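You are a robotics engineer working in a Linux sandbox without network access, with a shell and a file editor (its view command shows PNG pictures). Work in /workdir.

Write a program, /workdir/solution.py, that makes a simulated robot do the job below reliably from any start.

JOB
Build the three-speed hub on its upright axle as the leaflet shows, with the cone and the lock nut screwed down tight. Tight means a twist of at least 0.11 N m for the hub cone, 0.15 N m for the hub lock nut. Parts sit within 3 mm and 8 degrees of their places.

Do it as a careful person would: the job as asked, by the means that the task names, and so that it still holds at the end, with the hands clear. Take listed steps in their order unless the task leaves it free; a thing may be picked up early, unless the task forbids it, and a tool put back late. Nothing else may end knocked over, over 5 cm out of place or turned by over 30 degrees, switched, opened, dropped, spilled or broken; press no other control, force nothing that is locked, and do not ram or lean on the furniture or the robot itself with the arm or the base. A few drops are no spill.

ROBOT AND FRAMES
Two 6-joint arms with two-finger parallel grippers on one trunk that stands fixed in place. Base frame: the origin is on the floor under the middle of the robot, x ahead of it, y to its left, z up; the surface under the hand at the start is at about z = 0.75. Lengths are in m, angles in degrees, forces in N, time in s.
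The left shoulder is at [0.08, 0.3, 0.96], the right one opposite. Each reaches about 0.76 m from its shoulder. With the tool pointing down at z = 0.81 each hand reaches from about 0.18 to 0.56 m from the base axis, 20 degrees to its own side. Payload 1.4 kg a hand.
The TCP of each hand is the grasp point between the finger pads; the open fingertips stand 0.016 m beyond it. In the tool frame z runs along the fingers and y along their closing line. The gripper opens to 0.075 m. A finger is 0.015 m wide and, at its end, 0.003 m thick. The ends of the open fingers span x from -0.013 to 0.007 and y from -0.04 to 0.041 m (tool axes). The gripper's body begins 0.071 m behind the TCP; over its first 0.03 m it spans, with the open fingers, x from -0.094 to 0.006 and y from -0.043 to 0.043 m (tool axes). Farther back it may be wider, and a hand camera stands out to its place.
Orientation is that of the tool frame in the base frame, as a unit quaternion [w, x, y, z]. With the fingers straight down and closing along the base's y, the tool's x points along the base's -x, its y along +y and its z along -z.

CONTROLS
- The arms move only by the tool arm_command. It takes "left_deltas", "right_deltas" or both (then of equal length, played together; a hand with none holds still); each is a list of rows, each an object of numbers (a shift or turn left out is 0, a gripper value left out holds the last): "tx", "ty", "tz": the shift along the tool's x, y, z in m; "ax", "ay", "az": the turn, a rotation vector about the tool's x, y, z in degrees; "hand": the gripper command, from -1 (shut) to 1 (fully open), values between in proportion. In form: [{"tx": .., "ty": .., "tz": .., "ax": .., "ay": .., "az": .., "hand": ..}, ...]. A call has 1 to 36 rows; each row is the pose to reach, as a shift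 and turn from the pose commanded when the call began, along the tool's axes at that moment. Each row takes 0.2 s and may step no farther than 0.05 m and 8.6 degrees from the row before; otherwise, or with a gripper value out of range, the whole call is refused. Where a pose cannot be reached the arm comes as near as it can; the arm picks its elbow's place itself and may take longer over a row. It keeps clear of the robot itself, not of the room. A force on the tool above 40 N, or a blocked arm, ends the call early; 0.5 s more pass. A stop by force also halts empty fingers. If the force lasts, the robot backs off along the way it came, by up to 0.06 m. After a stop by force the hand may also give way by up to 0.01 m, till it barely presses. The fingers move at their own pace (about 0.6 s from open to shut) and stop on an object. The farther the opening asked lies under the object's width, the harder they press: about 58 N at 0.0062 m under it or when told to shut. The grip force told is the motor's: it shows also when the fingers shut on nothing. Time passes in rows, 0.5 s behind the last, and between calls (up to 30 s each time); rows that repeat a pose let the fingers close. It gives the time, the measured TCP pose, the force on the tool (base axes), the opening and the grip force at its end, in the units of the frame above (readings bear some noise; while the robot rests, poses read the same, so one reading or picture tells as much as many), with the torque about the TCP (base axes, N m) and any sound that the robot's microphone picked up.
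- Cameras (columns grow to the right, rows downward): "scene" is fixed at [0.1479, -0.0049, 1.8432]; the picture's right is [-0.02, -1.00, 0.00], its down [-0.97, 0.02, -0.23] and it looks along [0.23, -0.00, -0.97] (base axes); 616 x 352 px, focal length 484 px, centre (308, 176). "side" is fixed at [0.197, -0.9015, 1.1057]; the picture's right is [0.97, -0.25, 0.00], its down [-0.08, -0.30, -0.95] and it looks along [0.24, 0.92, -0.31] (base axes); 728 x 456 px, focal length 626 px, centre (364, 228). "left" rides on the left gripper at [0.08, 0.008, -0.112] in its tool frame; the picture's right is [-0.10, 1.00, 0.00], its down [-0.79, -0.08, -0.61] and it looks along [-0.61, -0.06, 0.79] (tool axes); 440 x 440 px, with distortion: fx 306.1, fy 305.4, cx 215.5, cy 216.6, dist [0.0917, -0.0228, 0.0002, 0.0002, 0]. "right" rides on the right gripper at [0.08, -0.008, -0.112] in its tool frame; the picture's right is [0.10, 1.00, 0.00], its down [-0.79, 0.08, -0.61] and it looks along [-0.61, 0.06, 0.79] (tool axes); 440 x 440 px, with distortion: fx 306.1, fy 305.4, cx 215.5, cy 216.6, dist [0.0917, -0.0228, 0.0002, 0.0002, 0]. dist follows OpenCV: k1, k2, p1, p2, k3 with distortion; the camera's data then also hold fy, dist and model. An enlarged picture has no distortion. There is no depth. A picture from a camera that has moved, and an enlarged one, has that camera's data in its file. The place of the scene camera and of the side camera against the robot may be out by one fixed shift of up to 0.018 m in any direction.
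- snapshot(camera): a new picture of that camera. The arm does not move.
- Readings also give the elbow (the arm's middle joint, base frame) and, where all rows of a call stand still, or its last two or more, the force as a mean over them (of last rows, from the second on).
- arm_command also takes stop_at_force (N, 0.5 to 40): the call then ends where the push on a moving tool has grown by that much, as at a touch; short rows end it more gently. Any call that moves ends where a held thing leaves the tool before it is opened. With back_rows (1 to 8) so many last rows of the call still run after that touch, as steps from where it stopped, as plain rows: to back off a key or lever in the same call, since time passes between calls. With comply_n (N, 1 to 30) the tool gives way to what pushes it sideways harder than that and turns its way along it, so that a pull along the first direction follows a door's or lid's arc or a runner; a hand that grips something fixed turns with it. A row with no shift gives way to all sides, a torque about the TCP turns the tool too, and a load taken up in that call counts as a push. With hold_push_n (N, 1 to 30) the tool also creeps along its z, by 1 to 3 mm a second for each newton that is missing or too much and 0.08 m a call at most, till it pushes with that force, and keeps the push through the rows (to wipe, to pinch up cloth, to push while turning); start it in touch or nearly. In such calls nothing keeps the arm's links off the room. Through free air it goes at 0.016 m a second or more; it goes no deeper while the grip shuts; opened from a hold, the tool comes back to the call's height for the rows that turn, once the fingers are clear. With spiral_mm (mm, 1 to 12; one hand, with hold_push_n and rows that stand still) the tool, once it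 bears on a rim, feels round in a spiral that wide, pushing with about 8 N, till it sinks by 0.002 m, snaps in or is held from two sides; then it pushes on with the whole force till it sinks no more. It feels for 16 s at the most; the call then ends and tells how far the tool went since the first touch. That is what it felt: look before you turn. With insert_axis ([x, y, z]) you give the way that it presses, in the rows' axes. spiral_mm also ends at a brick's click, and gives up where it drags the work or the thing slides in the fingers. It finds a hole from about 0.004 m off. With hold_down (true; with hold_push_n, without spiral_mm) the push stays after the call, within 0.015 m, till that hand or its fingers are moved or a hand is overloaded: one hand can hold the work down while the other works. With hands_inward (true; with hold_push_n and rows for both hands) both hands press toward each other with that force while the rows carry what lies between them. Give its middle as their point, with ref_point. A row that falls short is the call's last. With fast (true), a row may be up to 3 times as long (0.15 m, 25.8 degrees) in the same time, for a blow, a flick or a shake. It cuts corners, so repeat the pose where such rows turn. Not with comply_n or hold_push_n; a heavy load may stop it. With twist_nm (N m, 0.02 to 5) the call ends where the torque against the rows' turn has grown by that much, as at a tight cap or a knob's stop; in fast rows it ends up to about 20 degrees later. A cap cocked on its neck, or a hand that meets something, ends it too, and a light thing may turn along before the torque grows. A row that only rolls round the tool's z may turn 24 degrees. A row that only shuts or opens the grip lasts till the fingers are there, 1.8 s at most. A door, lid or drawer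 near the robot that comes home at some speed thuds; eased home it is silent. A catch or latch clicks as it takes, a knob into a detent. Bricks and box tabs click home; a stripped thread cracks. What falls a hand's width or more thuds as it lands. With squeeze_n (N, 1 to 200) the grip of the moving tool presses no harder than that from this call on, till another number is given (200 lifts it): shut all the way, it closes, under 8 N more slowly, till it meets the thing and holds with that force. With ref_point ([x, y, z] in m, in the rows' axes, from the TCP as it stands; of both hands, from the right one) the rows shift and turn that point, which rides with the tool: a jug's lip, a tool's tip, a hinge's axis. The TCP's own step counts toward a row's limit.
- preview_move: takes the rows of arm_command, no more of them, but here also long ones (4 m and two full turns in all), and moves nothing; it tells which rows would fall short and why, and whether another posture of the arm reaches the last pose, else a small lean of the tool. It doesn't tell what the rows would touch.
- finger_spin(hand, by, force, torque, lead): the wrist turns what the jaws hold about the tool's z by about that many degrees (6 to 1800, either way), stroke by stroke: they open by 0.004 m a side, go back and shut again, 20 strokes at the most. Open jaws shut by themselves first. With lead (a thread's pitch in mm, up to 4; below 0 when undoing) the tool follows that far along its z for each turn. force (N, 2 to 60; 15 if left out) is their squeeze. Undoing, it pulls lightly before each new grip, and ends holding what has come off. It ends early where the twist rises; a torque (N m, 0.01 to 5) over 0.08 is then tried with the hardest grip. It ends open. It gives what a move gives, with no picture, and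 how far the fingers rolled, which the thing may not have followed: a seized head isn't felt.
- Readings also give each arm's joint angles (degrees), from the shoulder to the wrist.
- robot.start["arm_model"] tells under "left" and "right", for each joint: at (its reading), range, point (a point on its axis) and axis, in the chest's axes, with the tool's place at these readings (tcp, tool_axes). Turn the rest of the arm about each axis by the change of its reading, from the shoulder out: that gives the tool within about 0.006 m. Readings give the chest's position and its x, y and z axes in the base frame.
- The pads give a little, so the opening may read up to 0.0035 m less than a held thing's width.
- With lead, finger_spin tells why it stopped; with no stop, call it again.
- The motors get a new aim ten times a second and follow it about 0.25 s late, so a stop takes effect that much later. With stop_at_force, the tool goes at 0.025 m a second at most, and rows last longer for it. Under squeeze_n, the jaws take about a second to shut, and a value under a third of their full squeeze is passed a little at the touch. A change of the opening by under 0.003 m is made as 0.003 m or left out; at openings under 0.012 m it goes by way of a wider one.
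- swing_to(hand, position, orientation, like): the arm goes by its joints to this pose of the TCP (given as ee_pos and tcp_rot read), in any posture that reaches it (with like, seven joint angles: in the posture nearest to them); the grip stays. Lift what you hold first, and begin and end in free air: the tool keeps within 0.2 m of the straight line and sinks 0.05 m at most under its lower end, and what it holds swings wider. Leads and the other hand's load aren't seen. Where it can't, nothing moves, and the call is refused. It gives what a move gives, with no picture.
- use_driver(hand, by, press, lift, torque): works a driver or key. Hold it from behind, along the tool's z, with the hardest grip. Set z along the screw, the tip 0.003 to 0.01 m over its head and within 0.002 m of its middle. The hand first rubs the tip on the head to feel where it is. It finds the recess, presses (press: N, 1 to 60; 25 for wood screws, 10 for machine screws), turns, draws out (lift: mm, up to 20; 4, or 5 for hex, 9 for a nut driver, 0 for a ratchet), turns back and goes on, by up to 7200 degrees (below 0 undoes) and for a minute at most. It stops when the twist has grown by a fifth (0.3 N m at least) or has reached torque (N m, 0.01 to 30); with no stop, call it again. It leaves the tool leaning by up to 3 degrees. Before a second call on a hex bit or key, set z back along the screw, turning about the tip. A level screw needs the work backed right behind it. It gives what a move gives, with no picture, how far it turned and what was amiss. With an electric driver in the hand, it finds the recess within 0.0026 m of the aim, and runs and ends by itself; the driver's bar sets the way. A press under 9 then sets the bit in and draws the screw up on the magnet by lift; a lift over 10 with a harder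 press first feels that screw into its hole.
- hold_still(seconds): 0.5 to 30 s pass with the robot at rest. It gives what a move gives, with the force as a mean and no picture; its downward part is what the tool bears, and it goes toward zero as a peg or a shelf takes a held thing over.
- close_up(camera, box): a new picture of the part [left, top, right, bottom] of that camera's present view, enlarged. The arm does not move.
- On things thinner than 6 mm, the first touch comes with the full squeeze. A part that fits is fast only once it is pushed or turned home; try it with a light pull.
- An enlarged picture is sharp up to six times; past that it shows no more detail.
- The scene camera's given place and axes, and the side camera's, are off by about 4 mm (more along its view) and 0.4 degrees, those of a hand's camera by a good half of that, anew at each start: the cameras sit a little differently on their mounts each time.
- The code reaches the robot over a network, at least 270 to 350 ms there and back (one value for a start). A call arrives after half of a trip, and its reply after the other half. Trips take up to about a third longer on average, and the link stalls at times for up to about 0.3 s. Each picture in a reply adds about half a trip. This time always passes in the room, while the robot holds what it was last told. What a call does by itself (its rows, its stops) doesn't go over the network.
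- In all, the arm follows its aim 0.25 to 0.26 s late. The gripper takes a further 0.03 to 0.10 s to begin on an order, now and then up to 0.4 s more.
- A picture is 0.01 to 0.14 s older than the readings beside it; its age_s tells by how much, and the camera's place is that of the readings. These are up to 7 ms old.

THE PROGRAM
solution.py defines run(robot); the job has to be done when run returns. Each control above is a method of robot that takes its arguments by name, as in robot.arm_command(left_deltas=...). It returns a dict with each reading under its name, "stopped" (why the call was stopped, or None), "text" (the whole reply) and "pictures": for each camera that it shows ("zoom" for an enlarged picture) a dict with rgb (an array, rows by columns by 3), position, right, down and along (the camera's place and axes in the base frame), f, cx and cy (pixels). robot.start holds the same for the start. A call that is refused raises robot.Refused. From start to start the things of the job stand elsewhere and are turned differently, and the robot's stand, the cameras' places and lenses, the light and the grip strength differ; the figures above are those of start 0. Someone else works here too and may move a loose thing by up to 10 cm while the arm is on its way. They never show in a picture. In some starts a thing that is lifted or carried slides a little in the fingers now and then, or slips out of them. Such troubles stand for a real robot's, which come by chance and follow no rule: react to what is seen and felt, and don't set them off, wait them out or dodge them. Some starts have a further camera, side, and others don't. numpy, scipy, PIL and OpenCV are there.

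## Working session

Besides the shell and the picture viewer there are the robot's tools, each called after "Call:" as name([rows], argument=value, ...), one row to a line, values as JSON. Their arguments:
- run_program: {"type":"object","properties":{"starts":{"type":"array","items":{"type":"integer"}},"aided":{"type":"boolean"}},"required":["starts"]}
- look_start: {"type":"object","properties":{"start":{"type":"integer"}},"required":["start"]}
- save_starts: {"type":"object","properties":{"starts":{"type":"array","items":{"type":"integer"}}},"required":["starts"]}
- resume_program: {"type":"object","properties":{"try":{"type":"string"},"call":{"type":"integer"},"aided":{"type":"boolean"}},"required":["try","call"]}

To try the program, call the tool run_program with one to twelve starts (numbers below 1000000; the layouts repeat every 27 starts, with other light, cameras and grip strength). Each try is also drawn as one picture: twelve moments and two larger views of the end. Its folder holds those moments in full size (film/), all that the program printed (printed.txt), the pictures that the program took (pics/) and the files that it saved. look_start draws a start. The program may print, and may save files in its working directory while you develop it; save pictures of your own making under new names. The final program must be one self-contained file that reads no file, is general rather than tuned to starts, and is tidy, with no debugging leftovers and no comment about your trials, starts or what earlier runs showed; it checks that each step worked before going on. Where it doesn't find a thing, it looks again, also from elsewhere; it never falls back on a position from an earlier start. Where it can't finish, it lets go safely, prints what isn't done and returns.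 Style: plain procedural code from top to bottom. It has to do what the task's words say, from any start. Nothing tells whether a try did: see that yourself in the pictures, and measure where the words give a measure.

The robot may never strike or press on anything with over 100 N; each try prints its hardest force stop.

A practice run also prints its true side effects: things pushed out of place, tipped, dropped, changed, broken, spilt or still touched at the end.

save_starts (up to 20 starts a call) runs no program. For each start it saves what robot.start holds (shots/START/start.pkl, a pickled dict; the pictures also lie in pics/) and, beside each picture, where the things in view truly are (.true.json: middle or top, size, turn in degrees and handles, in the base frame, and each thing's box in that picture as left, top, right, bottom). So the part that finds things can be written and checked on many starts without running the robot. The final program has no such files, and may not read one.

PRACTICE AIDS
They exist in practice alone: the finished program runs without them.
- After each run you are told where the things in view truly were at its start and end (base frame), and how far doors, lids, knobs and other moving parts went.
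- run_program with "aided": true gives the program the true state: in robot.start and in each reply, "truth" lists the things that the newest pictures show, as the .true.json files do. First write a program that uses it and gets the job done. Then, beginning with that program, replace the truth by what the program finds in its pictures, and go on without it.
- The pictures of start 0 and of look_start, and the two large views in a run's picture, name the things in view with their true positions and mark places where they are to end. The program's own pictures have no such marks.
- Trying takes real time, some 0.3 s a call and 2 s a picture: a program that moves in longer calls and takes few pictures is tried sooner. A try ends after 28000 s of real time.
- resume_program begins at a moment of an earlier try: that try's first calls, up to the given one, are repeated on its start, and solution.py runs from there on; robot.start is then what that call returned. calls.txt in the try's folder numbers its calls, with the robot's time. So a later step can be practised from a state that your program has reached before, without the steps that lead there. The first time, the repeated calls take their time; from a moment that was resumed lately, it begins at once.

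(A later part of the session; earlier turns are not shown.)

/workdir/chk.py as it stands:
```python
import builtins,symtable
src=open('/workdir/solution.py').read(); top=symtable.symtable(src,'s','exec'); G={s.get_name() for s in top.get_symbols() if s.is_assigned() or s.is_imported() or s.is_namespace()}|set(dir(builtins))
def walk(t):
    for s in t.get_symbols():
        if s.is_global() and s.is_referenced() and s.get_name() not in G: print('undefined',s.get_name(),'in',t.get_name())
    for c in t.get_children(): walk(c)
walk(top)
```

Call:
run_program(starts=[153,159,180,186,207,213])

```text
start 153: the program ran to its end; ended at 314 s after 200 calls; force stops 0; side effects: none; picture: runs/041_start153/film.png
truly, at the start (base frame, m): large hub ball cage middle [0.608, 0.103, 0.753], turned 44.0 degrees; sprocket driver middle [0.575, 0.323, 0.762], turned -20.0 degrees; brass ball ring middle [0.463, 0.412, 0.756], turned -146.0 degrees; red clutch spring middle [0.344, 0.193, 0.754], turned -179.0 degrees; sliding clutch middle [0.494, 0.241, 0.754], turned 46.0 degrees; planet carrier middle [0.685, 0.387, 0.764], turned 128.0 degrees; toothed gear ring middle [0.409, 0.137, 0.771], turned 145.0 degrees; pawl plate middle [0.387, 0.275, 0.759], turned -159.0 degrees; hub shell middle [0.433, -0.222, 0.792], turned 77.0 degrees; small hub ball cage middle [0.525, -0.029, 0.753], turned 9.0 degrees; green axle spacer middle [0.599, -0.21, 0.754], turned 161.0 degrees; planet gear middle [0.618, 0.253, 0.756], turned -144.0 degrees; planet gear middle [0.448, 0.077, 0.756], turned 84.0 degrees; planet gear middle [0.38, 0.492, 0.756], turned 134.0 degrees; blue pawl middle [0.563, -0.051, 0.755], turned -60.0 degrees; blue pawl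 middle [0.435, -0.06, 0.755], turned -65.0 degrees
truly, at the end (base frame, m): large hub ball cage middle [0.495, 0.095, 0.782], turned 59.0 degrees; sprocket driver middle [0.575, 0.323, 0.762], turned -20.0 degrees; brass ball ring middle [0.463, 0.412, 0.756], turned -146.0 degrees; red clutch spring middle [0.344, 0.193, 0.754], turned -179.0 degrees; sliding clutch middle [0.494, 0.241, 0.754], turned 46.0 degrees; planet carrier middle [0.685, 0.387, 0.764], turned 128.0 degrees; toothed gear ring middle [0.409, 0.137, 0.771], turned 145.0 degrees; pawl plate middle [0.387, 0.275, 0.759], turned -159.0 degrees; hub shell middle [0.433, -0.222, 0.792], turned 77.0 degrees; small hub ball cage middle [0.525, -0.029, 0.753], turned 9.0 degrees; green axle spacer middle [0.599, -0.21, 0.754], turned 161.0 degrees; planet gear middle [0.618, 0.253, 0.756], turned -144.0 degrees; planet gear middle [0.448, 0.077, 0.756], turned 84.0 degrees; planet gear middle [0.38, 0.492, 0.756], turned 134.0 degrees; blue pawl middle [0.563, -0.051, 0.755], turned -60.0 degrees; blue pawl middle [0.435, -0.06, 0.755], turned -65.0 degrees

start 159: the program ran to its end; ended at 306 s after 200 calls; force stops 0; side effects: none; picture: runs/041_start159/film.png
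truly, at the start (base frame, m): large hub ball cage middle [0.511, 0.121, 0.753], turned 101.0 degrees; sprocket driver middle [0.433, 0.319, 0.762], turned -176.0 degrees; brass ball ring middle [0.501, 0.416, 0.756], turned -12.0 degrees; red clutch spring middle [0.314, 0.116, 0.754], turned 154.0 degrees; sliding clutch middle [0.295, 0.356, 0.754], turned -32.0 degrees; planet carrier middle [0.428, 0.06, 0.764], turned 156.0 degrees; toothed gear ring middle [0.483, -0.288, 0.771], turned -52.0 degrees; pawl plate middle [0.602, 0.085, 0.759], turned 91.0 degrees; hub shell middle [0.669, -0.277, 0.792], turned 64.0 degrees; small hub ball cage middle [0.354, -0.019, 0.753], turned -115.0 degrees; green axle spacer middle [0.506, -0.057, 0.754], turned -100.0 degrees; planet gear middle [0.367, 0.279, 0.756], turned -80.0 degrees; planet gear middle [0.573, 0.326, 0.756], turned -120.0 degrees; blue pawl middle [0.54, 0.062, 0.755], turned 155.0 degrees; hub cone middle [0.361, -0.138, 0.755], turned 69.0 degrees; hub lock nut middle [0.599, -0.072, 0.754], turned -153.0 degrees
truly, at the end (base frame, m): large hub ball cage middle [0.495, 0.045, 0.782], turned 158.0 degrees; sprocket driver middle [0.433, 0.319, 0.762], turned -176.0 degrees; brass ball ring middle [0.501, 0.416, 0.756], turned -12.0 degrees; red clutch spring middle [0.314, 0.116, 0.754], turned 154.0 degrees; sliding clutch middle [0.295, 0.356, 0.754], turned -32.0 degrees; planet carrier middle [0.428, 0.06, 0.764], turned 156.0 degrees; toothed gear ring middle [0.483, -0.288, 0.771], turned -52.0 degrees; pawl plate middle [0.602, 0.085, 0.759], turned 91.0 degrees; hub shell middle [0.669, -0.277, 0.792], turned 64.0 degrees; small hub ball cage middle [0.354, -0.019, 0.753], turned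 -115.0 degrees; green axle spacer middle [0.506, -0.057, 0.754], turned -100.0 degrees; planet gear middle [0.367, 0.279, 0.756], turned -80.0 degrees; planet gear middle [0.596, 0.18, 0.756], turned -136.0 degrees; planet gear middle [0.573, 0.326, 0.756], turned -120.0 degrees; hub cone middle [0.361, -0.138, 0.755], turned 69.0 degrees; hub lock nut middle [0.599, -0.072, 0.754], turned -153.0 degrees

start 180: the program ran to its end; ended at 322 s after 202 calls; force stops 0; side effects: none; picture: runs/041_start180/film.png
truly, at the start (base frame, m): large hub ball cage middle [0.608, 0.103, 0.753], turned 44.0 degrees; sprocket driver middle [0.575, 0.323, 0.762], turned -20.0 degrees; brass ball ring middle [0.463, 0.412, 0.756], turned -146.0 degrees; red clutch spring middle [0.344, 0.193, 0.754], turned -179.0 degrees; sliding clutch middle [0.494, 0.241, 0.754], turned 46.0 degrees; planet carrier middle [0.685, 0.387, 0.764], turned 128.0 degrees; toothed gear ring middle [0.409, 0.137, 0.771], turned 145.0 degrees; pawl plate middle [0.387, 0.275, 0.759], turned -159.0 degrees; hub shell middle [0.433, -0.222, 0.792], turned 77.0 degrees; small hub ball cage middle [0.525, -0.029, 0.753], turned 9.0 degrees; green axle spacer middle [0.599, -0.21, 0.754], turned 161.0 degrees; planet gear middle [0.618, 0.253, 0.756], turned -144.0 degrees; planet gear middle [0.448, 0.077, 0.756], turned 84.0 degrees; planet gear middle [0.38, 0.492, 0.756], turned 134.0 degrees; blue pawl middle [0.563, -0.051, 0.755], turned -60.0 degrees; hub cone middle [0.526, 0.167, 0.755], turned -84.0 degrees
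truly, at the end (base frame, m): large hub ball cage middle [0.495, 0.095, 0.782], turned 53.0 degrees; sprocket driver middle [0.575, 0.323, 0.762], turned -20.0 degrees; brass ball ring middle [0.463, 0.412, 0.756], turned -146.0 degrees; red clutch spring middle [0.344, 0.193, 0.754], turned -179.0 degrees; sliding clutch middle [0.494, 0.241, 0.754], turned 46.0 degrees; planet carrier middle [0.685, 0.387, 0.764], turned 128.0 degrees; toothed gear ring middle [0.409, 0.137, 0.771], turned 145.0 degrees; pawl plate middle [0.387, 0.275, 0.759], turned -159.0 degrees; hub shell middle [0.433, -0.222, 0.792], turned 77.0 degrees; small hub ball cage middle [0.525, -0.029, 0.753], turned 9.0 degrees; green axle spacer middle [0.599, -0.21, 0.754], turned 161.0 degrees; planet gear middle [0.618, 0.253, 0.756], turned -144.0 degrees; planet gear middle [0.448, 0.077, 0.756], turned 84.0 degrees; planet gear middle [0.38, 0.492, 0.756], turned 134.0 degrees; blue pawl middle [0.563, -0.051, 0.755], turned -60.0 degrees; blue pawl middle [0.435, -0.06, 0.755], turned -65.0 degrees

start 186: the program ran to its end; ended at 357 s after 240 calls; force stops 0; side effects: none; picture: runs/041_start186/film.png
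truly, at the start (base frame, m): large hub ball cage middle [0.511, 0.121, 0.753], turned 101.0 degrees; sprocket driver middle [0.433, 0.319, 0.762], turned -176.0 degrees; brass ball ring middle [0.501, 0.416, 0.756], turned -12.0 degrees; red clutch spring middle [0.314, 0.116, 0.754], turned 154.0 degrees; sliding clutch middle [0.295, 0.356, 0.754], turned -32.0 degrees; planet carrier middle [0.428, 0.06, 0.764], turned 156.0 degrees; toothed gear ring middle [0.483, -0.288, 0.771], turned -52.0 degrees; pawl plate middle [0.602, 0.085, 0.759], turned 91.0 degrees; hub shell middle [0.669, -0.277, 0.792], turned 64.0 degrees; small hub ball cage middle [0.354, -0.019, 0.753], turned -115.0 degrees; green axle spacer middle [0.506, -0.057, 0.754], turned -100.0 degrees; planet gear middle [0.367, 0.279, 0.756], turned -80.0 degrees; planet gear middle [0.573, 0.326, 0.756], turned -120.0 degrees; blue pawl middle [0.54, 0.062, 0.755], turned 155.0 degrees; hub cone middle [0.361, -0.138, 0.755], turned 69.0 degrees; hub lock nut middle [0.599, -0.072, 0.754], turned -153.0 degrees
truly, at the end (base frame, m): large hub ball cage middle [0.495, 0.045, 0.782], turned 165.0 degrees; sprocket driver middle [0.433, 0.319, 0.762], turned -176.0 degrees; brass ball ring middle [0.501, 0.416, 0.756], turned -12.0 degrees; red clutch spring middle [0.314, 0.116, 0.754], turned 154.0 degrees; sliding clutch middle [0.295, 0.356, 0.754], turned -32.0 degrees; planet carrier middle [0.428, 0.06, 0.764], turned 156.0 degrees; toothed gear ring middle [0.483, -0.288, 0.771], turned -52.0 degrees; pawl plate middle [0.602, 0.085, 0.759], turned 91.0 degrees; hub shell middle [0.669, -0.277, 0.792], turned 64.0 degrees; small hub ball cage middle [0.354, -0.019, 0.753], turned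 -115.0 degrees; green axle spacer middle [0.506, -0.057, 0.754], turned -100.0 degrees; planet gear middle [0.367, 0.279, 0.756], turned -80.0 degrees; planet gear middle [0.596, 0.18, 0.756], turned -136.0 degrees; blue pawl middle [0.407, 0.166, 0.755], turned 65.0 degrees; blue pawl middle [0.372, 0.035, 0.755], turned 170.0 degrees; hub cone middle [0.361, -0.138, 0.755], turned 69.0 degrees

start 207: the program ran to its end; ended at 291 s after 193 calls; force stops 0; side effects: none; picture: runs/041_start207/film.png
truly, at the start (base frame, m): large hub ball cage middle [0.608, 0.103, 0.753], turned 44.0 degrees; sprocket driver middle [0.575, 0.323, 0.762], turned -20.0 degrees; brass ball ring middle [0.463, 0.412, 0.756], turned -146.0 degrees; red clutch spring middle [0.344, 0.193, 0.754], turned -179.0 degrees; sliding clutch middle [0.494, 0.241, 0.754], turned 46.0 degrees; planet carrier middle [0.685, 0.387, 0.764], turned 128.0 degrees; toothed gear ring middle [0.409, 0.137, 0.771], turned 145.0 degrees; pawl plate middle [0.387, 0.275, 0.759], turned -159.0 degrees; hub shell middle [0.433, -0.222, 0.792], turned 77.0 degrees; small hub ball cage middle [0.525, -0.029, 0.753], turned 9.0 degrees; green axle spacer middle [0.599, -0.21, 0.754], turned 161.0 degrees; planet gear middle [0.618, 0.253, 0.756], turned -144.0 degrees; planet gear middle [0.448, 0.077, 0.756], turned 84.0 degrees; blue pawl middle [0.563, -0.051, 0.755], turned -60.0 degrees; blue pawl middle [0.435, -0.06, 0.755], turned -65.0 degrees; hub cone middle [0.526, 0.167, 0.755], turned -84.0 degrees
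truly, at the end (base frame, m): large hub ball cage middle [0.495, 0.095, 0.782], turned 59.0 degrees; sprocket driver middle [0.575, 0.323, 0.762], turned -20.0 degrees; brass ball ring middle [0.463, 0.412, 0.756], turned -146.0 degrees; red clutch spring middle [0.344, 0.193, 0.754], turned -179.0 degrees; sliding clutch middle [0.494, 0.241, 0.754], turned 46.0 degrees; planet carrier middle [0.685, 0.387, 0.764], turned 128.0 degrees; toothed gear ring middle [0.409, 0.137, 0.771], turned 145.0 degrees; pawl plate middle [0.387, 0.275, 0.759], turned -159.0 degrees; hub shell middle [0.433, -0.222, 0.792], turned 77.0 degrees; small hub ball cage middle [0.525, -0.029, 0.753], turned 9.0 degrees; green axle spacer middle [0.599, -0.21, 0.754], turned 161.0 degrees; planet gear middle [0.618, 0.253, 0.756], turned -144.0 degrees; planet gear middle [0.448, 0.077, 0.756], turned 84.0 degrees; planet gear middle [0.38, 0.492, 0.756], turned 134.0 degrees; blue pawl middle [0.563, -0.051, 0.755], turned -60.0 degrees; blue pawl middle [0.435, -0.06, 0.755], turned -65.0 degrees

start 213: the program ran to its end; ended at 306 s after 200 calls; force stops 0; side effects: none; picture: runs/041_start213/film.png
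truly, at the start (base frame, m): large hub ball cage middle [0.511, 0.121, 0.753], turned 101.0 degrees; sprocket driver middle [0.433, 0.319, 0.762], turned -176.0 degrees; brass ball ring middle [0.501, 0.416, 0.756], turned -12.0 degrees; red clutch spring middle [0.314, 0.116, 0.754], turned 154.0 degrees; sliding clutch middle [0.295, 0.356, 0.754], turned -32.0 degrees; planet carrier middle [0.428, 0.06, 0.764], turned 156.0 degrees; toothed gear ring middle [0.483, -0.288, 0.771], turned -52.0 degrees; pawl plate middle [0.602, 0.085, 0.759], turned 91.0 degrees; hub shell middle [0.669, -0.277, 0.792], turned 64.0 degrees; green axle spacer middle [0.506, -0.057, 0.754], turned -100.0 degrees; planet gear middle [0.367, 0.279, 0.756], turned -80.0 degrees; planet gear middle [0.573, 0.326, 0.756], turned -120.0 degrees; blue pawl middle [0.54, 0.062, 0.755], turned 155.0 degrees; hub cone middle [0.361, -0.138, 0.755], turned 69.0 degrees; hub lock nut middle [0.599, -0.072, 0.754], turned -153.0 degrees; hub leaflet middle [0.786, 0.069, 0.883], turned -79.0 degrees
truly, at the end (base frame, m): large hub ball cage middle [0.495, 0.045, 0.782], turned 161.0 degrees; sprocket driver middle [0.433, 0.319, 0.762], turned -176.0 degrees; brass ball ring middle [0.501, 0.416, 0.756], turned -12.0 degrees; red clutch spring middle [0.314, 0.116, 0.754], turned 154.0 degrees; sliding clutch middle [0.295, 0.356, 0.754], turned -32.0 degrees; planet carrier middle [0.428, 0.06, 0.764], turned 156.0 degrees; toothed gear ring middle [0.483, -0.288, 0.771], turned -52.0 degrees; pawl plate middle [0.602, 0.085, 0.759], turned 91.0 degrees; hub shell middle [0.669, -0.277, 0.792], turned 64.0 degrees; green axle spacer middle [0.506, -0.057, 0.754], turned -100.0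 degrees; planet gear middle [0.367, 0.279, 0.756], turned -80.0 degrees; planet gear middle [0.596, 0.18, 0.756], turned -136.0 degrees; blue pawl middle [0.405, 0.165, 0.755], turned 64.0 degrees; hub cone middle [0.361, -0.138, 0.755], turned 69.0 degrees; hub lock nut middle [0.599, -0.072, 0.754], turned -153.0 degrees
```

```bash
cd /workdir; ./sm.sh 041 200 60; ls; cat mk.sh; cat sm.sh
```

```text
== 041_start153 2cp [489. 107.06] wig 0 calls 200 wall 243 in calls 167 cpu 46
  cp0 c115 115 170 RESCUE lock nut left 10 300 2.5 5.4
  cp0 c115 Trouble: the left arm has no clear way.
  cp0 c118 118 179 RESCUE lock nut left -10 60 2.5 5.4
  cp0 c129    [call 130 arm_command] stopped=None ['left hand out of reach, approached as far as the arm can: row 16 (row 16: joint 4 at its end (1 is at the shoulder); short by 0.004 m and 0.0 degree
== 041_start159 2cp [492.56 48.1] wig 0 calls 200 wall 239 in calls 166 cpu 47
  cp0 c111 111 168 RESCUE blue pawl left -10 180 4.0 5.4
== 041_start180 2cp [489.43 108.26] wig 0 calls 202 wall 249 in calls 170 cpu 51
  cp0 c115 115 173 RESCUE lock nut left 10 300 2.5 5.4
  cp0 c115 Trouble: the left arm has no clear way.
  cp0 c118 118 183 RESCUE lock nut left -10 60 2.5 5.4
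== 041_start186 2cp [492.55 47.8] wig 2 calls 240 wall 264 in calls 186 cpu 52
  cp0 c149 149 219 RESCUE blue pawl left -10 180 4.0 5.4
  cp0 c167    [call 168 arm_command] stopped=None ['left hand out of reach, approached as far as the arm can: row 15 (row 15: joint 4 at its end (1 is at the shoulder); short by 0.005 m and 0.0 degree
== 041_start207 2cp [489.64 107.8] wig 0 calls 193 wall 229 in calls 158 cpu 43
  cp0 c111 111 159 RESCUE lock nut left -10 0 2.5 5.4
  cp0 c122    [call 123 arm_command] stopped=None ['left hand out of reach, approached as far as the arm can: row 17 (row 17: joint 4 at its end (1 is at the shoulder); short by 0.004 m and 0.0 degree
== 041_start213 2cp [492.92 47.69] wig 0 calls 200 wall 237 in calls 163 cpu 48
  cp0 c108 108 163 RESCUE blue pawl left -10 180 4.0 5.4
chk.py
dev.py
e1.py
e2.py
e3.py
e4.py
e5.py
ed.py
lay.py
lg.sh
lib0.py
log.txt
m.png
m2.png
mk.sh
mont.py
pics
runs
sh.sh
shapes0.py
shots
sm.sh
solution.py
src
src_025
src_027
src_030
src_032
src_034
src_040
st.py
start0
t1.py
t10.py
t11.py
t12.py
t13.py
t14.py
t15.py
t16.py
t17.py
t18.py
t19.py
t2.py
t20.py
t21.py
t22.py
t23.py
t24.py
t25.py
t26.py
t27.py
t28.py
t29.py
t3.py
t30.py
t31.py
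t32.py
t33.py
t34.py
t35.py
t36.py
t37.py
t4.py
t40.py
t41.py
t42.py
t43.py
t44.py
t45.py
t5.py
t50.py
t51.py
t52.py
t53.py
t54.py
t55.py
t56.py
t57.py
t58.py
t59.py
t6.py
t60.py
t61.py
t62.py
t63.py
t64.py
t65.py
t66.py
t67.py
t68.py
t69.py
t7.py
t70.py
t71.py
t72.py
t73.py
t74.py
t75.py
t76.py
t77.py
t78.py
t79.py
t8.py
t9.py
tmp
x1.py
x10.py
x11.py
x12.py
x13.py
x2.py
x3.py
x4.py
x5.py
x6.py
x7.py
x8.py
x9.py
zdev.py
#!/bin/bash
cd /workdir; for f in src/*.py "$@"; do cat $f; echo; echo; done > solution.py
python3 chk.py
#!/bin/bash
# summary of a run
for d in /workdir/runs/$1_start*; do echo "== ${d##*/} $(grep -c CHECKPOINT $d/log.txt)cp $(grep -o "STAND.*" $d/log.txt|cut -c7-22) wig $(grep -c wiggle $d/log.txt) $(tail -1 $d/log.txt)"
awk '/CHECKPOINT/{cp=$2} /^[0-9]+ /{n=$1} /MISSING \[\] 18/{next} /torque grew/{next} /Trouble|Not done|RESCUE|RELAY|HUNG|FAILED|MISSING|Error|\[call|ASIDE/{print "  cp" cp " c" n " " $0}' $d/log.txt | cut -c1-${2:-130} | awk '{k=$0; sub(/^ *cp[0-9]* c[0-9]* /,"",k); if(k==p){r++} else {if(r)print "     x" r; r=0; print}; p=k} END{if(r)print "     x" r}' | head -${3:-14}; done
```

```bash
cd /workdir; wc src/*; cat src/k_main.py
```

```text
   211    960   7767 src/a_geom.py
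    77    770   5843 src/b_parts.py
   206   1491  11545 src/c_vision.py
   238   1289  10847 src/d_arm.py
   122    852   6280 src/e_room.py
   104    620   5014 src/f_survey.py
   292   2132  16645 src/g_search.py
   240   1975  13961 src/h_plan.py
   526   3599  27021 src/i_handle.py
   279   1428  11862 src/k_main.py
  2295  15116 116785 total
# ---------------------------------------------------------------- the steps of the job

def above_seat(part):
    return part.pose[2, 3] - TABLE - SEATS[part.kind.name]


def seat_held_part(job, arm, gates):
    """Lowers the held part onto the hub and lets it go there."""
    part = arm.held
    bring_home(job, arm, gates)
    let_go(arm)
    part.fitted = True
    if part.kind.name not in TWISTS:
        part.pose = raised(part.pose, -above_seat(part))


def fit_part(job, part, way):
    """Takes a part from the table to its seat."""
    kind, arm, watcher = part.kind, way.arm, other_arm(job, way.arm)
    note("WAY", kind.name, arm.side, way.pitch, way.grip, way.gap, way.yaw, way.cost)
    base, seat, yaw = free_pins(job, kind)[0], None, way.yaw
    if base is not None:
        watch(job, watcher)
        look_at_hub(job, watcher, base, 0, 10)
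        turn = base_turn(job, kind, yaw, way.grip)[0]
        if abs(turn) > 12 and kind is PLATE:
            raise Trouble("the planet carrier has turned")
        if abs(turn) > 6 and kind is not PLATE:
            turn_on_axle(job, base, turn)
        turn, seat = base_turn(job, kind, yaw, way.grip)
        yaw -= turn
    part.base, part.seat, part.way = base, seat, SimpleNamespace(arm=arm, pitch=way.pitch, low=yaw, high=yaw)
    take(job, part, way)
    short = pose(-12 * toward(yaw) * (kind in (PLANET, PAWL)))
    travel(job, arm, short @ over_seat(job, kind, yaw, way.grip, GATES[kind.name][0][0] + 12) @ inverse(arm.grip))
    watch(job, watcher)
    look_in_hand(job, arm)
    seat_held_part(job, arm, GATES[kind.name])


def rescue(job):
    """Moves a part away from the stand that the growing hub would shut in. Tells whether it has moved one."""
    stuck = [part for part in job.parts if not part.fitted and hemmed_in(job, part)]
    for part in stuck:
        if job.tried.count("rescue") < 4 and (pick := choose_rescue(job, part)):
            note("RESCUE", part.kind.name, pick.arm.side, pick.pitch, pick.grip, pick.gap, pick.lowest)
            job.tried.append("rescue")
            take(job, part, pick)
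            set_aside(job, pick.arm)
            park(job, pick.arm)
            return True
    if stuck and "second look" not in job.tried:
        job.tried.append("second look")
        raise Lost(stuck[0], "lies too near the stand")
    return False


def fetch(job, kind):
    """Brings a part of this kind to the hub or, if no hand can do that well in one go, to a better place on the table."""
    if not lying(job, kind) and job.tried.count("search") < 2:
        job.tried.append("search")
        search(job)
    if rescue(job):
        return
    wanted = sum(other is kind for other in ORDER) - len(fitted(job, kind))
    parts, berths = sorted(lying(job, kind), key=lambda part: -part.score)[:wanted], {}
    if not parts:
        raise Trouble(f"no {kind.name} is to be seen")
    for gap in (FINGER_GAP, 2.5, 1.5):
        ways = [(way, part) for part in parts if (way := choose_way(job, part, part.pose, berths, gap))]
        way, nearest = min(ways, key=lambda option: option[0].cost, default=(None, None))
        cost = np.inf if way is None else way.cost - 2 * job.tried.count("relay")
        for part in parts if cost > awkward(kind) else ():
            if relay := choose_relay(job, part, berths, gap, cost - 2.5):
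                note("RELAY", kind.name, relay.arm.side, relay.pitch, relay.grip, gap, relay.at[:2, 3], cost)
                job.tried += ["relay", relay.spot]
                take(job, part, relay)
                put_down(job, relay.arm, relay.at)
                return park(job, relay.arm)
        if way is not None:
            return fit_part(job, nearest, way)
    raise Lost(parts[0], "lies where no hand can take it")


def find_on_hub(job, part):
    """Measures with both cameras how high a part sits on its axle or pin. Tells whether it is there at all."""
    arms = sorted(job.arms, key=at_post)
    for arm in arms:
        watch(job, arm)
    if part.kind in (PLANET, PAWL):
        look_at_hub(job, arms[-1], part.base, 0, 25)
    if max(look_at_hub(job, arm, part, rise, twist) for arm, rise, twist in zip(arms[::-1], (9, 3), (25, 5))) > 0.5:
        return True
    half = (GATES[part.kind.name][0][0] + 2 - SEATS[part.kind.name]) / 2
    for arm in arms:
        part.pose = raised(part.pose, half - above_seat(part))
        if look_at_hub(job, arm, part, half + 1.5, 0 if part.kind.period < 60 else 15) > 0.5:
            return True
    if part.kind is PAWL:
        part.pose = raised(part.pose, 1.5 - above_seat(part))
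        return any(look_at_hub(job, arm, part, 1.5, 180) > 0.5 for arm in arms)
    return False


def askew(part):
    """Tells whether a pawl has swung out from between its stops."""
    return part.kind is PAWL and abs(wrap(heading(part.pose[:, 0]) - heading((part.base.pose @ part.seat)[:, 0]))) > 12


def reseat(job, part):
    """Takes hold of a part that hangs above its seat and brings it down. One that sits askew or keeps hanging is taken off."""
    kind = part.kind
    way = part.way if kind in (PLANET, PAWL) else choose_swing(job, part, 0)
    arm, yaws = way.arm, wrap(heading(part.pose[:, 0]) + np.array(kind.grips))
    yaw = yaws[np.abs(wrap(yaws - (way.low + way.high) / 2)).argmin()]
    straddle(job, way, part, yaw)
    grip_on_axle(arm, part, yaw, way.pitch, 200)
    arm.held, arm.grip, part.fitted = part, inverse(arm.bias @ tool_now(arm)) @ part.pose, False
    arm.hold = inverse(arm.grip)
    job.tried.append("reseat")
    if askew(part) or job.tried.count("reseat") % 3 == 0:
        raise Trouble(f"the {kind.name} has to come off again")
    watch(job, other_arm(job, arm))
    seat_held_part(job, arm, [gate for gate in GATES[kind.name] if gate[0] < held_height(arm) + 3])


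def secure(job, part):
    """Checks a part that has been put on the hub, and works it home if need be. Tells whether it is done."""
    if not find_on_hub(job, part):
        raise Lost(part, "is not on the hub")
    threaded = part.kind.name in TWISTS
    if threaded and above_seat(part) < 8:
        screw_down(job, part)
        if find_on_hub(job, part) and above_seat(part) < 1.2:
            return True
        raise Trouble(f"the {part.kind.name} is tight short of its seat")
    if above_seat(part) < 1.6 and not askew(part):
        return True
    note("HUNG", part.kind.name, above_seat(part))
    reseat(job, part)
    return False


def set_aside(job, arm):
    """Lifts the held part clear and sets it down on a free spot of the table."""
    part, hold = arm.held, arm.hold
    rise = AXLE_TIP + 10 if over_hub(job, held_pose(arm)) else 20
    if held_height(arm) < rise:
        ease(arm)
        move(arm, raised(arm.aim, rise - held_height(arm) + 8), step=8)
    for spot in free_spots(job, part):
        at = pose((*spot, TABLE), (0, 0, bearing(arm, spot) - yaw_of(hold))) @ pose((-part.kind.middle, 0, 0))
        if best_grips(job, arm, part, at, pitch_of(hold), [round(yaw_of(hold)) % 360]):
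            make_room(job, arm, raised(at, 25) @ hold)
            if plan_route(job, arm, arm.aim, raised(at, 25) @ hold):
                return put_down(job, arm, at)
    raise Trouble(f"there is no room to put the {part.kind.name} down")


def back_off(job, arm):
    """Moves the tool a little way up, outward or back, wherever that gives it more room."""
    solids, points = riding_solids(arm), obstacles(job, arm)
    for shift in ((0, 0, 30), (0, 50 * arm.outward, 10), (-40, 0, 10)):
        start = arm.aim
        gaps = [clearance(job, pose(np.multiply(shift, share)) @ start, solids, points) for share in np.linspace(0, 1, 6)]
        if reaches(arm, pose(shift) @ start, 1) and min(gaps) > min(gaps[0], 6) - 1.5:
            move(arm, pose(shift) @ start, step=8, settle=0)


def free_hand(job, arm):
    """Empties a hand without dropping anything, and parks it."""
    if arm.held:
        set_aside(job, arm)
    elif arm.opening == 0 and arm.width > 3:
        ease(arm)
        set_fingers(arm, arm.width + 2 * FINGER_GAP)
    if arm.aim[2, 3] < TABLE + AXLE_TIP + 20 and reaches(arm, raised(arm.aim, 25), 1):
        move(arm, raised(arm.aim, 25), step=8, settle=0)
    park(job, arm)


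def free_hands(job):
    """Frees both hands, the lower one first; one that is hemmed in backs off and waits for the other."""
    waiting = sorted(job.arms, key=lambda arm: arm.aim[2, 3])
    for _ in range(6):
        arm = waiting.pop(0)
        try:
            free_hand(job, arm)
        except Lost:
            raise
        except Trouble:
            back_off(job, arm)
            waiting.append(arm)
        if not waiting:
            return
    raise Trouble("the hands can't get clear")


def look_again(job, part):
    """Looks for a part that got lost: on the hub if it was lost over it, then on the table round there."""
    place = middle_of(part)
    if place[2] > TABLE + 25 and over_hub(job, part.pose, 100):
        part.pose, part.fitted = job.stand if part.base is None else part.base.pose @ part.seat, True
        part.pose = raised(part.pose, -above_seat(part))
        job.parts.append(part)
        if find_on_hub(job, part):
            return
        job.parts.pop()
    search(job, place)
    search(job)


def build(job, kind):
    """Does one step of the leaflet, setting right what goes wrong on the way. Tells whether it got done."""
    before, job.tried = len(fitted(job, kind)), []
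    lost, upset = None, False
    for _ in range(14):
        try:
            if upset:
                free_hands(job)
                upset = False
            if lost is not None:
                part, lost = lost, None
                look_again(job, part)
            if len(fitted(job, kind)) == before:
                fetch(job, kind)
            elif secure(job, part := next(part for part in fitted(job, kind) if not part.done)):
                part.done = True
                return True
        except Trouble as trouble:
            print(f"Trouble: {trouble}.")
            upset = True
            if isinstance(trouble, Lost):
                lost = trouble.part
                job.parts = [part for part in job.parts if part is not lost]
    return False


def survey(job):
    """Learns the arms' errors, and finds the stand, the table's edges, the leaflet and the parts."""
    calibrate(job)
    for arm in job.arms:
        arm.lookouts = lookouts(arm)
    search(job, mapping=True)
    for arm in job.arms:
        arm.post = find_post(job, arm)
    note("MISSING", [kind.name for kind in missing(job)], len(job.parts), "STAND", job.stand[:2, 3])


def clear_hands(job):
    """Leaves both hands empty and parked. A part that can't be carried off is set down where it is."""
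    for _ in range(3):
        try:
            return free_hands(job)
        except Trouble as trouble:
            print(f"Trouble: {trouble}.")
        for arm in job.arms:
            if arm.held:
                with suppress(Trouble):
                    lower(arm, -3, 10)
                    let_go(arm)


def run(robot):
    cv2.setNumThreads(1)
    job = SimpleNamespace(arms=[make_arm(robot, side) for side in ("right", "left")], parts=[], stand=None, sightings=[], tried=[],
                          fixed_points=np.zeros((0, 3)), table=np.zeros((2, 2)), leaflet=(),
                          walls=TRUNK + (convex(box((-400, 2000), (400, 2000), (0, 2000))),))
    steps = list(ORDER)
    try:
        survey(job)
        note("checkpoint", job, 0)
        while steps and build(job, steps[0]):
            steps.pop(0)
            note("checkpoint", job, len(ORDER) - len(steps))
    except (Trouble, robot.Refused) as trouble:
        print(f"Trouble: {trouble}.")
    clear_hands(job)
    print("Not done: " + ", ".join(kind.name for kind in steps) + "." if steps else "The hub is built and screwed tight.")
```

```bash
cd /workdir; for s in 153 186 207; do echo == $s; grep -vE "^\s*$" runs/041_start$s/log.txt | tail -n +1 | grep -E "RESCUE|MISSING|WAY|Trouble|CHECKPOINT|ASIDE|RELAY" | cut -c1-200; done; cat x8.py; cat zdev.py; ls runs/041_start153
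```

```text
== 153
115 170 MISSING [] 18 STAND [489. 107.06]
CHECKPOINT 0 call 115 t 170.1
115 170 RESCUE lock nut left 10 300 2.5 5.4
Trouble: the left arm has no clear way.
118 179 RESCUE lock nut left -10 60 2.5 5.4
146 232 WAY large ball cage left 45 330 4.0 -14.2 2.1
CHECKPOINT 1 call 196 t 303.8
== 186
149 219 MISSING [] 18 STAND [492.55 47.8]
CHECKPOINT 0 call 149 t 218.7
149 219 RESCUE blue pawl left -10 180 4.0 5.4
182 271 WAY large ball cage left 45 280 4.0 -20.26 3.11
CHECKPOINT 1 call 236 t 347.3
== 207
111 159 MISSING [] 18 STAND [489.64 107.8]
CHECKPOINT 0 call 111 t 159.3
111 159 RESCUE lock nut left -10 0 2.5 5.4
138 212 WAY large ball cage left 45 330 4.0 -14.1 2.09
CHECKPOINT 1 call 189 t 281.8
RESUME=None; LAST=18
final_run=run
def run(robot):
    cv2.setNumThreads(1)
    robot=Tap(robot); NOTE['robot']=robot; t0=time.time()
    try:
        if RESUME:
            job=restore(robot,'/workdir/runs/%s/cp_%d.pkl'%RESUME)
            for n,k in list(enumerate(ORDER))[RESUME[1]:LAST]:
                if not build(job,k): print('FAILED',n,k.name); break
                checkpoint(job,str(n+1))
            clear_hands(job)
        else:
            del ORDER[LAST:]; final_run(robot)
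    except Exception: print(traceback.format_exc()[-1200:])
    print('calls',robot.n,'wall',round(time.time()-t0),'in calls',round(robot.wall),'cpu',round(time.process_time()))

# ======== development harness
import pickle, time, os, traceback
np.set_printoptions(precision=2, suppress=True, linewidth=200)
class Tap:
    def __init__(s, robot):
        s.r = robot; s.start = robot.start; s.Refused = robot.Refused; s.n = 0; s.t = robot.start.get('t', 0); s.wall = 0; s.log = []
    def __getattr__(s, name):
        f = getattr(s.r, name)
        def call(**k):
            t = time.time(); s.n += 1
            r = f(**k); s.wall += time.time() - t; s.t = r.get('t', s.t)
            if 'truth' in r and r['truth']: s.truth = r['truth']
            extra = [l for l in r['text'].split('\n') if any(w in l for w in ('sound', 'reach', 'heard', 'click', 'thud', 'crack', 'left the'))]
            if (r['stopped'] or extra) and name != 'preview_move': print('   [call %d %s] stopped=%s %s' % (s.n, name, r['stopped'], extra))
            return r
        return call
def new_job(robot):
    job = SimpleNamespace(arms=[make_arm(robot, s) for s in ('right', 'left')], parts=[], fixed_points=np.zeros((0, 3)), walls=TRUNK+(convex(box((-400,2000),(400,2000),(0,2000))),), leaflet=(), table=np.zeros((2,2)), foot=None, tried=[], stand=None, sightings=[])
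    return job
def slim(view): return dict(rgb=view.rgb, f=view.f, centre=view.centre, stated=view.stated, eye=view.eye, tool=view.tool, side=view.arm.side, width=view.arm.width, mount=view.arm.mount)
NAMES={'large hub ball cage':LARGE_CAGE,'sprocket driver':DRIVER,'brass ball ring':BALL_RING,'red clutch spring':SPRING,'sliding clutch':CLUTCH,'planet carrier':CARRIER,'planet gear':PLANET,'toothed gear ring':GEAR_RING,'pawl plate':PLATE,'blue pawl':PAWL,'hub shell':SHELL,'small hub ball cage':SMALL_CAGE,'hub cone':CONE,'green axle spacer':SPACER,'hub lock nut':NUT}
def fat(d):
    S=d['stated']; v=make_view(dict(rgb=d['rgb'],f=d['f'],cx=d['centre'][0]+.5,cy=d['centre'][1]+.5,right=S[:3,0],down=S[:3,1],along=S[:3,2],position=S[:3,3]/1000))
    v.eye=d['eye']; v.tool=d['tool']; v.hand=(gripper_solids(d['width'],0.8),inverse(d['mount'])); v.side=d['side']; v.arm=SimpleNamespace(width=d['width'],mount=d['mount'],side=d['side']); return v
NOTE=dict(n=0,robot=None)
def overlay(view,items,s=1,cols=((255,0,255),(0,255,255),(255,255,0),(0,255,0))):
    im=(255*(view.rgb/255.)**0.8).astype(np.uint8)
    for k,(shape,T,scr) in enumerate(items):
        p,d=visible_edges(view,shape,T,scr)
        for u in to_pixels(view,apply(T,p)).round().astype(int): im[u[1],u[0]]=cols[k%4]
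    return im
PEND=[]
def note(tag,*a):
    if tag=='checkpoint': return checkpoint(a[0],str(a[1]))
    if tag=='+': PEND.append(a[0]); return
    if tag=='first': NOTE['first']=a; return
    if tag=='steer': a=(*PEND,*a)
    if tag=='lower': a=(*a,*PEND)
    PEND.clear()
    r=NOTE['robot']; n=r.n if r else 0
    if tag in('look','hand','anchor'):
        arm,view,kind,seen,found,d=a
        cv2.imwrite(f'n{n:04d}_{tag}.jpg',overlay(view,[(kind.shape,inverse(view.eye)@seen,[view.hand])])[...,::-1]); a=(arm.side,kind.name,round(found,2),d)
    if tag=='hub':
        cv2.imwrite(f'n{n:04d}_{tag}.jpg',overlay(a[0][0][0],[q[1:] for q in a[0]])[...,::-1]); a=a[1:]
    if tag=='measure':
        E,x,f=a; h=len(E)//2
        cv2.imwrite(f'n{n:04d}_{tag}.jpg',np.hstack([overlay(e[0][0],[q[1:] for q in e]) for e in (E[:h],E[h:])])[...,::-1]); a=(x.round(1),f)+(('REFIT from',*NOTE['first']) if np.abs(NOTE['first'][0]-x[6:9]).max()>.01 else ())
    if tag=='identify':
        view,parts=a
        cv2.imwrite(f'n{n:04d}_{tag}{len(os.listdir("."))}.jpg',overlay(view,[(p.kind.shape,inverse(view.eye)@p.pose,[]) for p in parts[:1]])[...,::-1]); a=['%s %.2f |'%(p.kind.name,p.score) for p in parts[:2]]
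    if tag=='scan':
        job,view,wood,looked,unknown=a
        m=np.dstack([wood*150+unknown*100,wood*120+taken_cells(job)*100,(looked&~wood)*200]).astype(np.uint8)[::-1,::-1]
        m=cv2.resize(m,None,fx=3,fy=3,interpolation=cv2.INTER_NEAREST)[:438]; im=view.rgb.copy(); im[known_pixels(job,view,5)]//=2
        cv2.imwrite(f'n{n:04d}_{tag}.jpg',np.hstack([im[:438],m])[...,::-1]); pickle.dump((slim(view),view.arm.grey),open(f'n{n:04d}_scan.pkl','wb'))
        a=(view.arm.side,view.tool[:3,3].round(),round(pitch_of(view.tool)),job.table.ravel(),[l.corners[:4].mean(0).round() for l in job.leaflet],int(unknown.sum()))
    import re
    t=' '.join(str(round(v,2) if isinstance(v,float) else v) for v in a); t=re.sub(r' +',' ',t).replace('[ ','[').replace(' ]',']')
    print(n,round(r.t) if r else 0,tag,t,file=LOG(),flush=True)
def checkpoint(job,name):
    r=job.arms[0].robot; kinds=[p.kind for p in job.parts]
    for a in job.arms: a.robot=None; a.reply={k:v for k,v in a.reply.items() if k!='pictures'}
    for p in job.parts: p.kind=p.kind.name
    pickle.dump((job,r.n,{k:v for k,v in r.start.items()}),open(f'cp_{name}.pkl','wb'))
    for a in job.arms: a.robot=r
    for p,k in zip(job.parts,kinds): p.kind=k
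    print('CHECKPOINT',name,'call',r.n,'t',r.t,flush=True)
def restore(robot,path):
    job,robot.n,robot.start=pickle.load(open(path,'rb'))
    for a in job.arms: a.robot=robot; a.hold=getattr(a,'hold',None)
    job.fixed_points=apply(job.stand,STAND_POINTS)
    for p in job.parts:
        p.kind=[k for k in ORDER if k.name==p.kind][0]
        if p.seat is not None: p.seat=min(PINNED[p.kind.name][1],key=lambda S:np.abs(S-p.seat).sum())
    return job

_LOG=[]
def LOG():
    if not _LOG: _LOG.append(open('log.txt','w'))
    return _LOG[0]
_print=print
def print(*a,**k):
    if 'file' in k: return _print(*a,**k)
    k.pop('flush',None); _print(*a,**k,file=LOG(),flush=True)
calls.txt
cp_0.pkl
cp_1.pkl
film
film.png
log.txt
n0069_scan.jpg
n0069_scan.pkl
n0070_identify7.jpg
n0070_identify8.jpg
n0071_identify10.jpg
n0071_identify9.jpg
n0072_identify11.jpg
n0072_identify12.jpg
n0072_identify13.jpg
n0073_identify14.jpg
n0073_identify15.jpg
n0074_identify16.jpg
n0074_identify17.jpg
n0075_identify18.jpg
n0075_identify19.jpg
n0076_identify20.jpg
n0076_identify21.jpg
n0076_identify22.jpg
n0077_identify23.jpg
n0077_identify24.jpg
n0078_identify25.jpg
n0078_identify26.jpg
n0083_scan.jpg
n0083_scan.pkl
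n0087_scan.jpg
n0087_scan.pkl
n0088_identify31.jpg
n0088_identify32.jpg
n0089_identify33.jpg
n0089_identify34.jpg
n0090_identify35.jpg
n0090_identify36.jpg
n0091_identify37.jpg
n0091_identify38.jpg
n0095_scan.jpg
n0095_scan.pkl
n0096_identify41.jpg
n0096_identify42.jpg
n0100_scan.jpg
n0100_scan.pkl
n0104_scan.jpg
n0104_scan.pkl
n0105_identify47.jpg
n0109_scan.jpg
n0109_scan.pkl
n0110_identify50.jpg
n0110_identify51.jpg
n0114_scan.jpg
n0114_scan.pkl
n0115_identify54.jpg
n0115_identify55.jpg
n0121_look.jpg
n0126_look.jpg
n0129_hand.jpg
n0143_look.jpg
n0149_look.jpg
n0155_look.jpg
n0159_hand.jpg
n0164_anchor.jpg
n0165_hand.jpg
n0167_measure.jpg
n0170_measure.jpg
n0177_measure.jpg
n0183_measure.jpg
n0194_anchor.jpg
n0195_hub.jpg
n0196_hub.jpg
pics
printed.txt
solution.py
```

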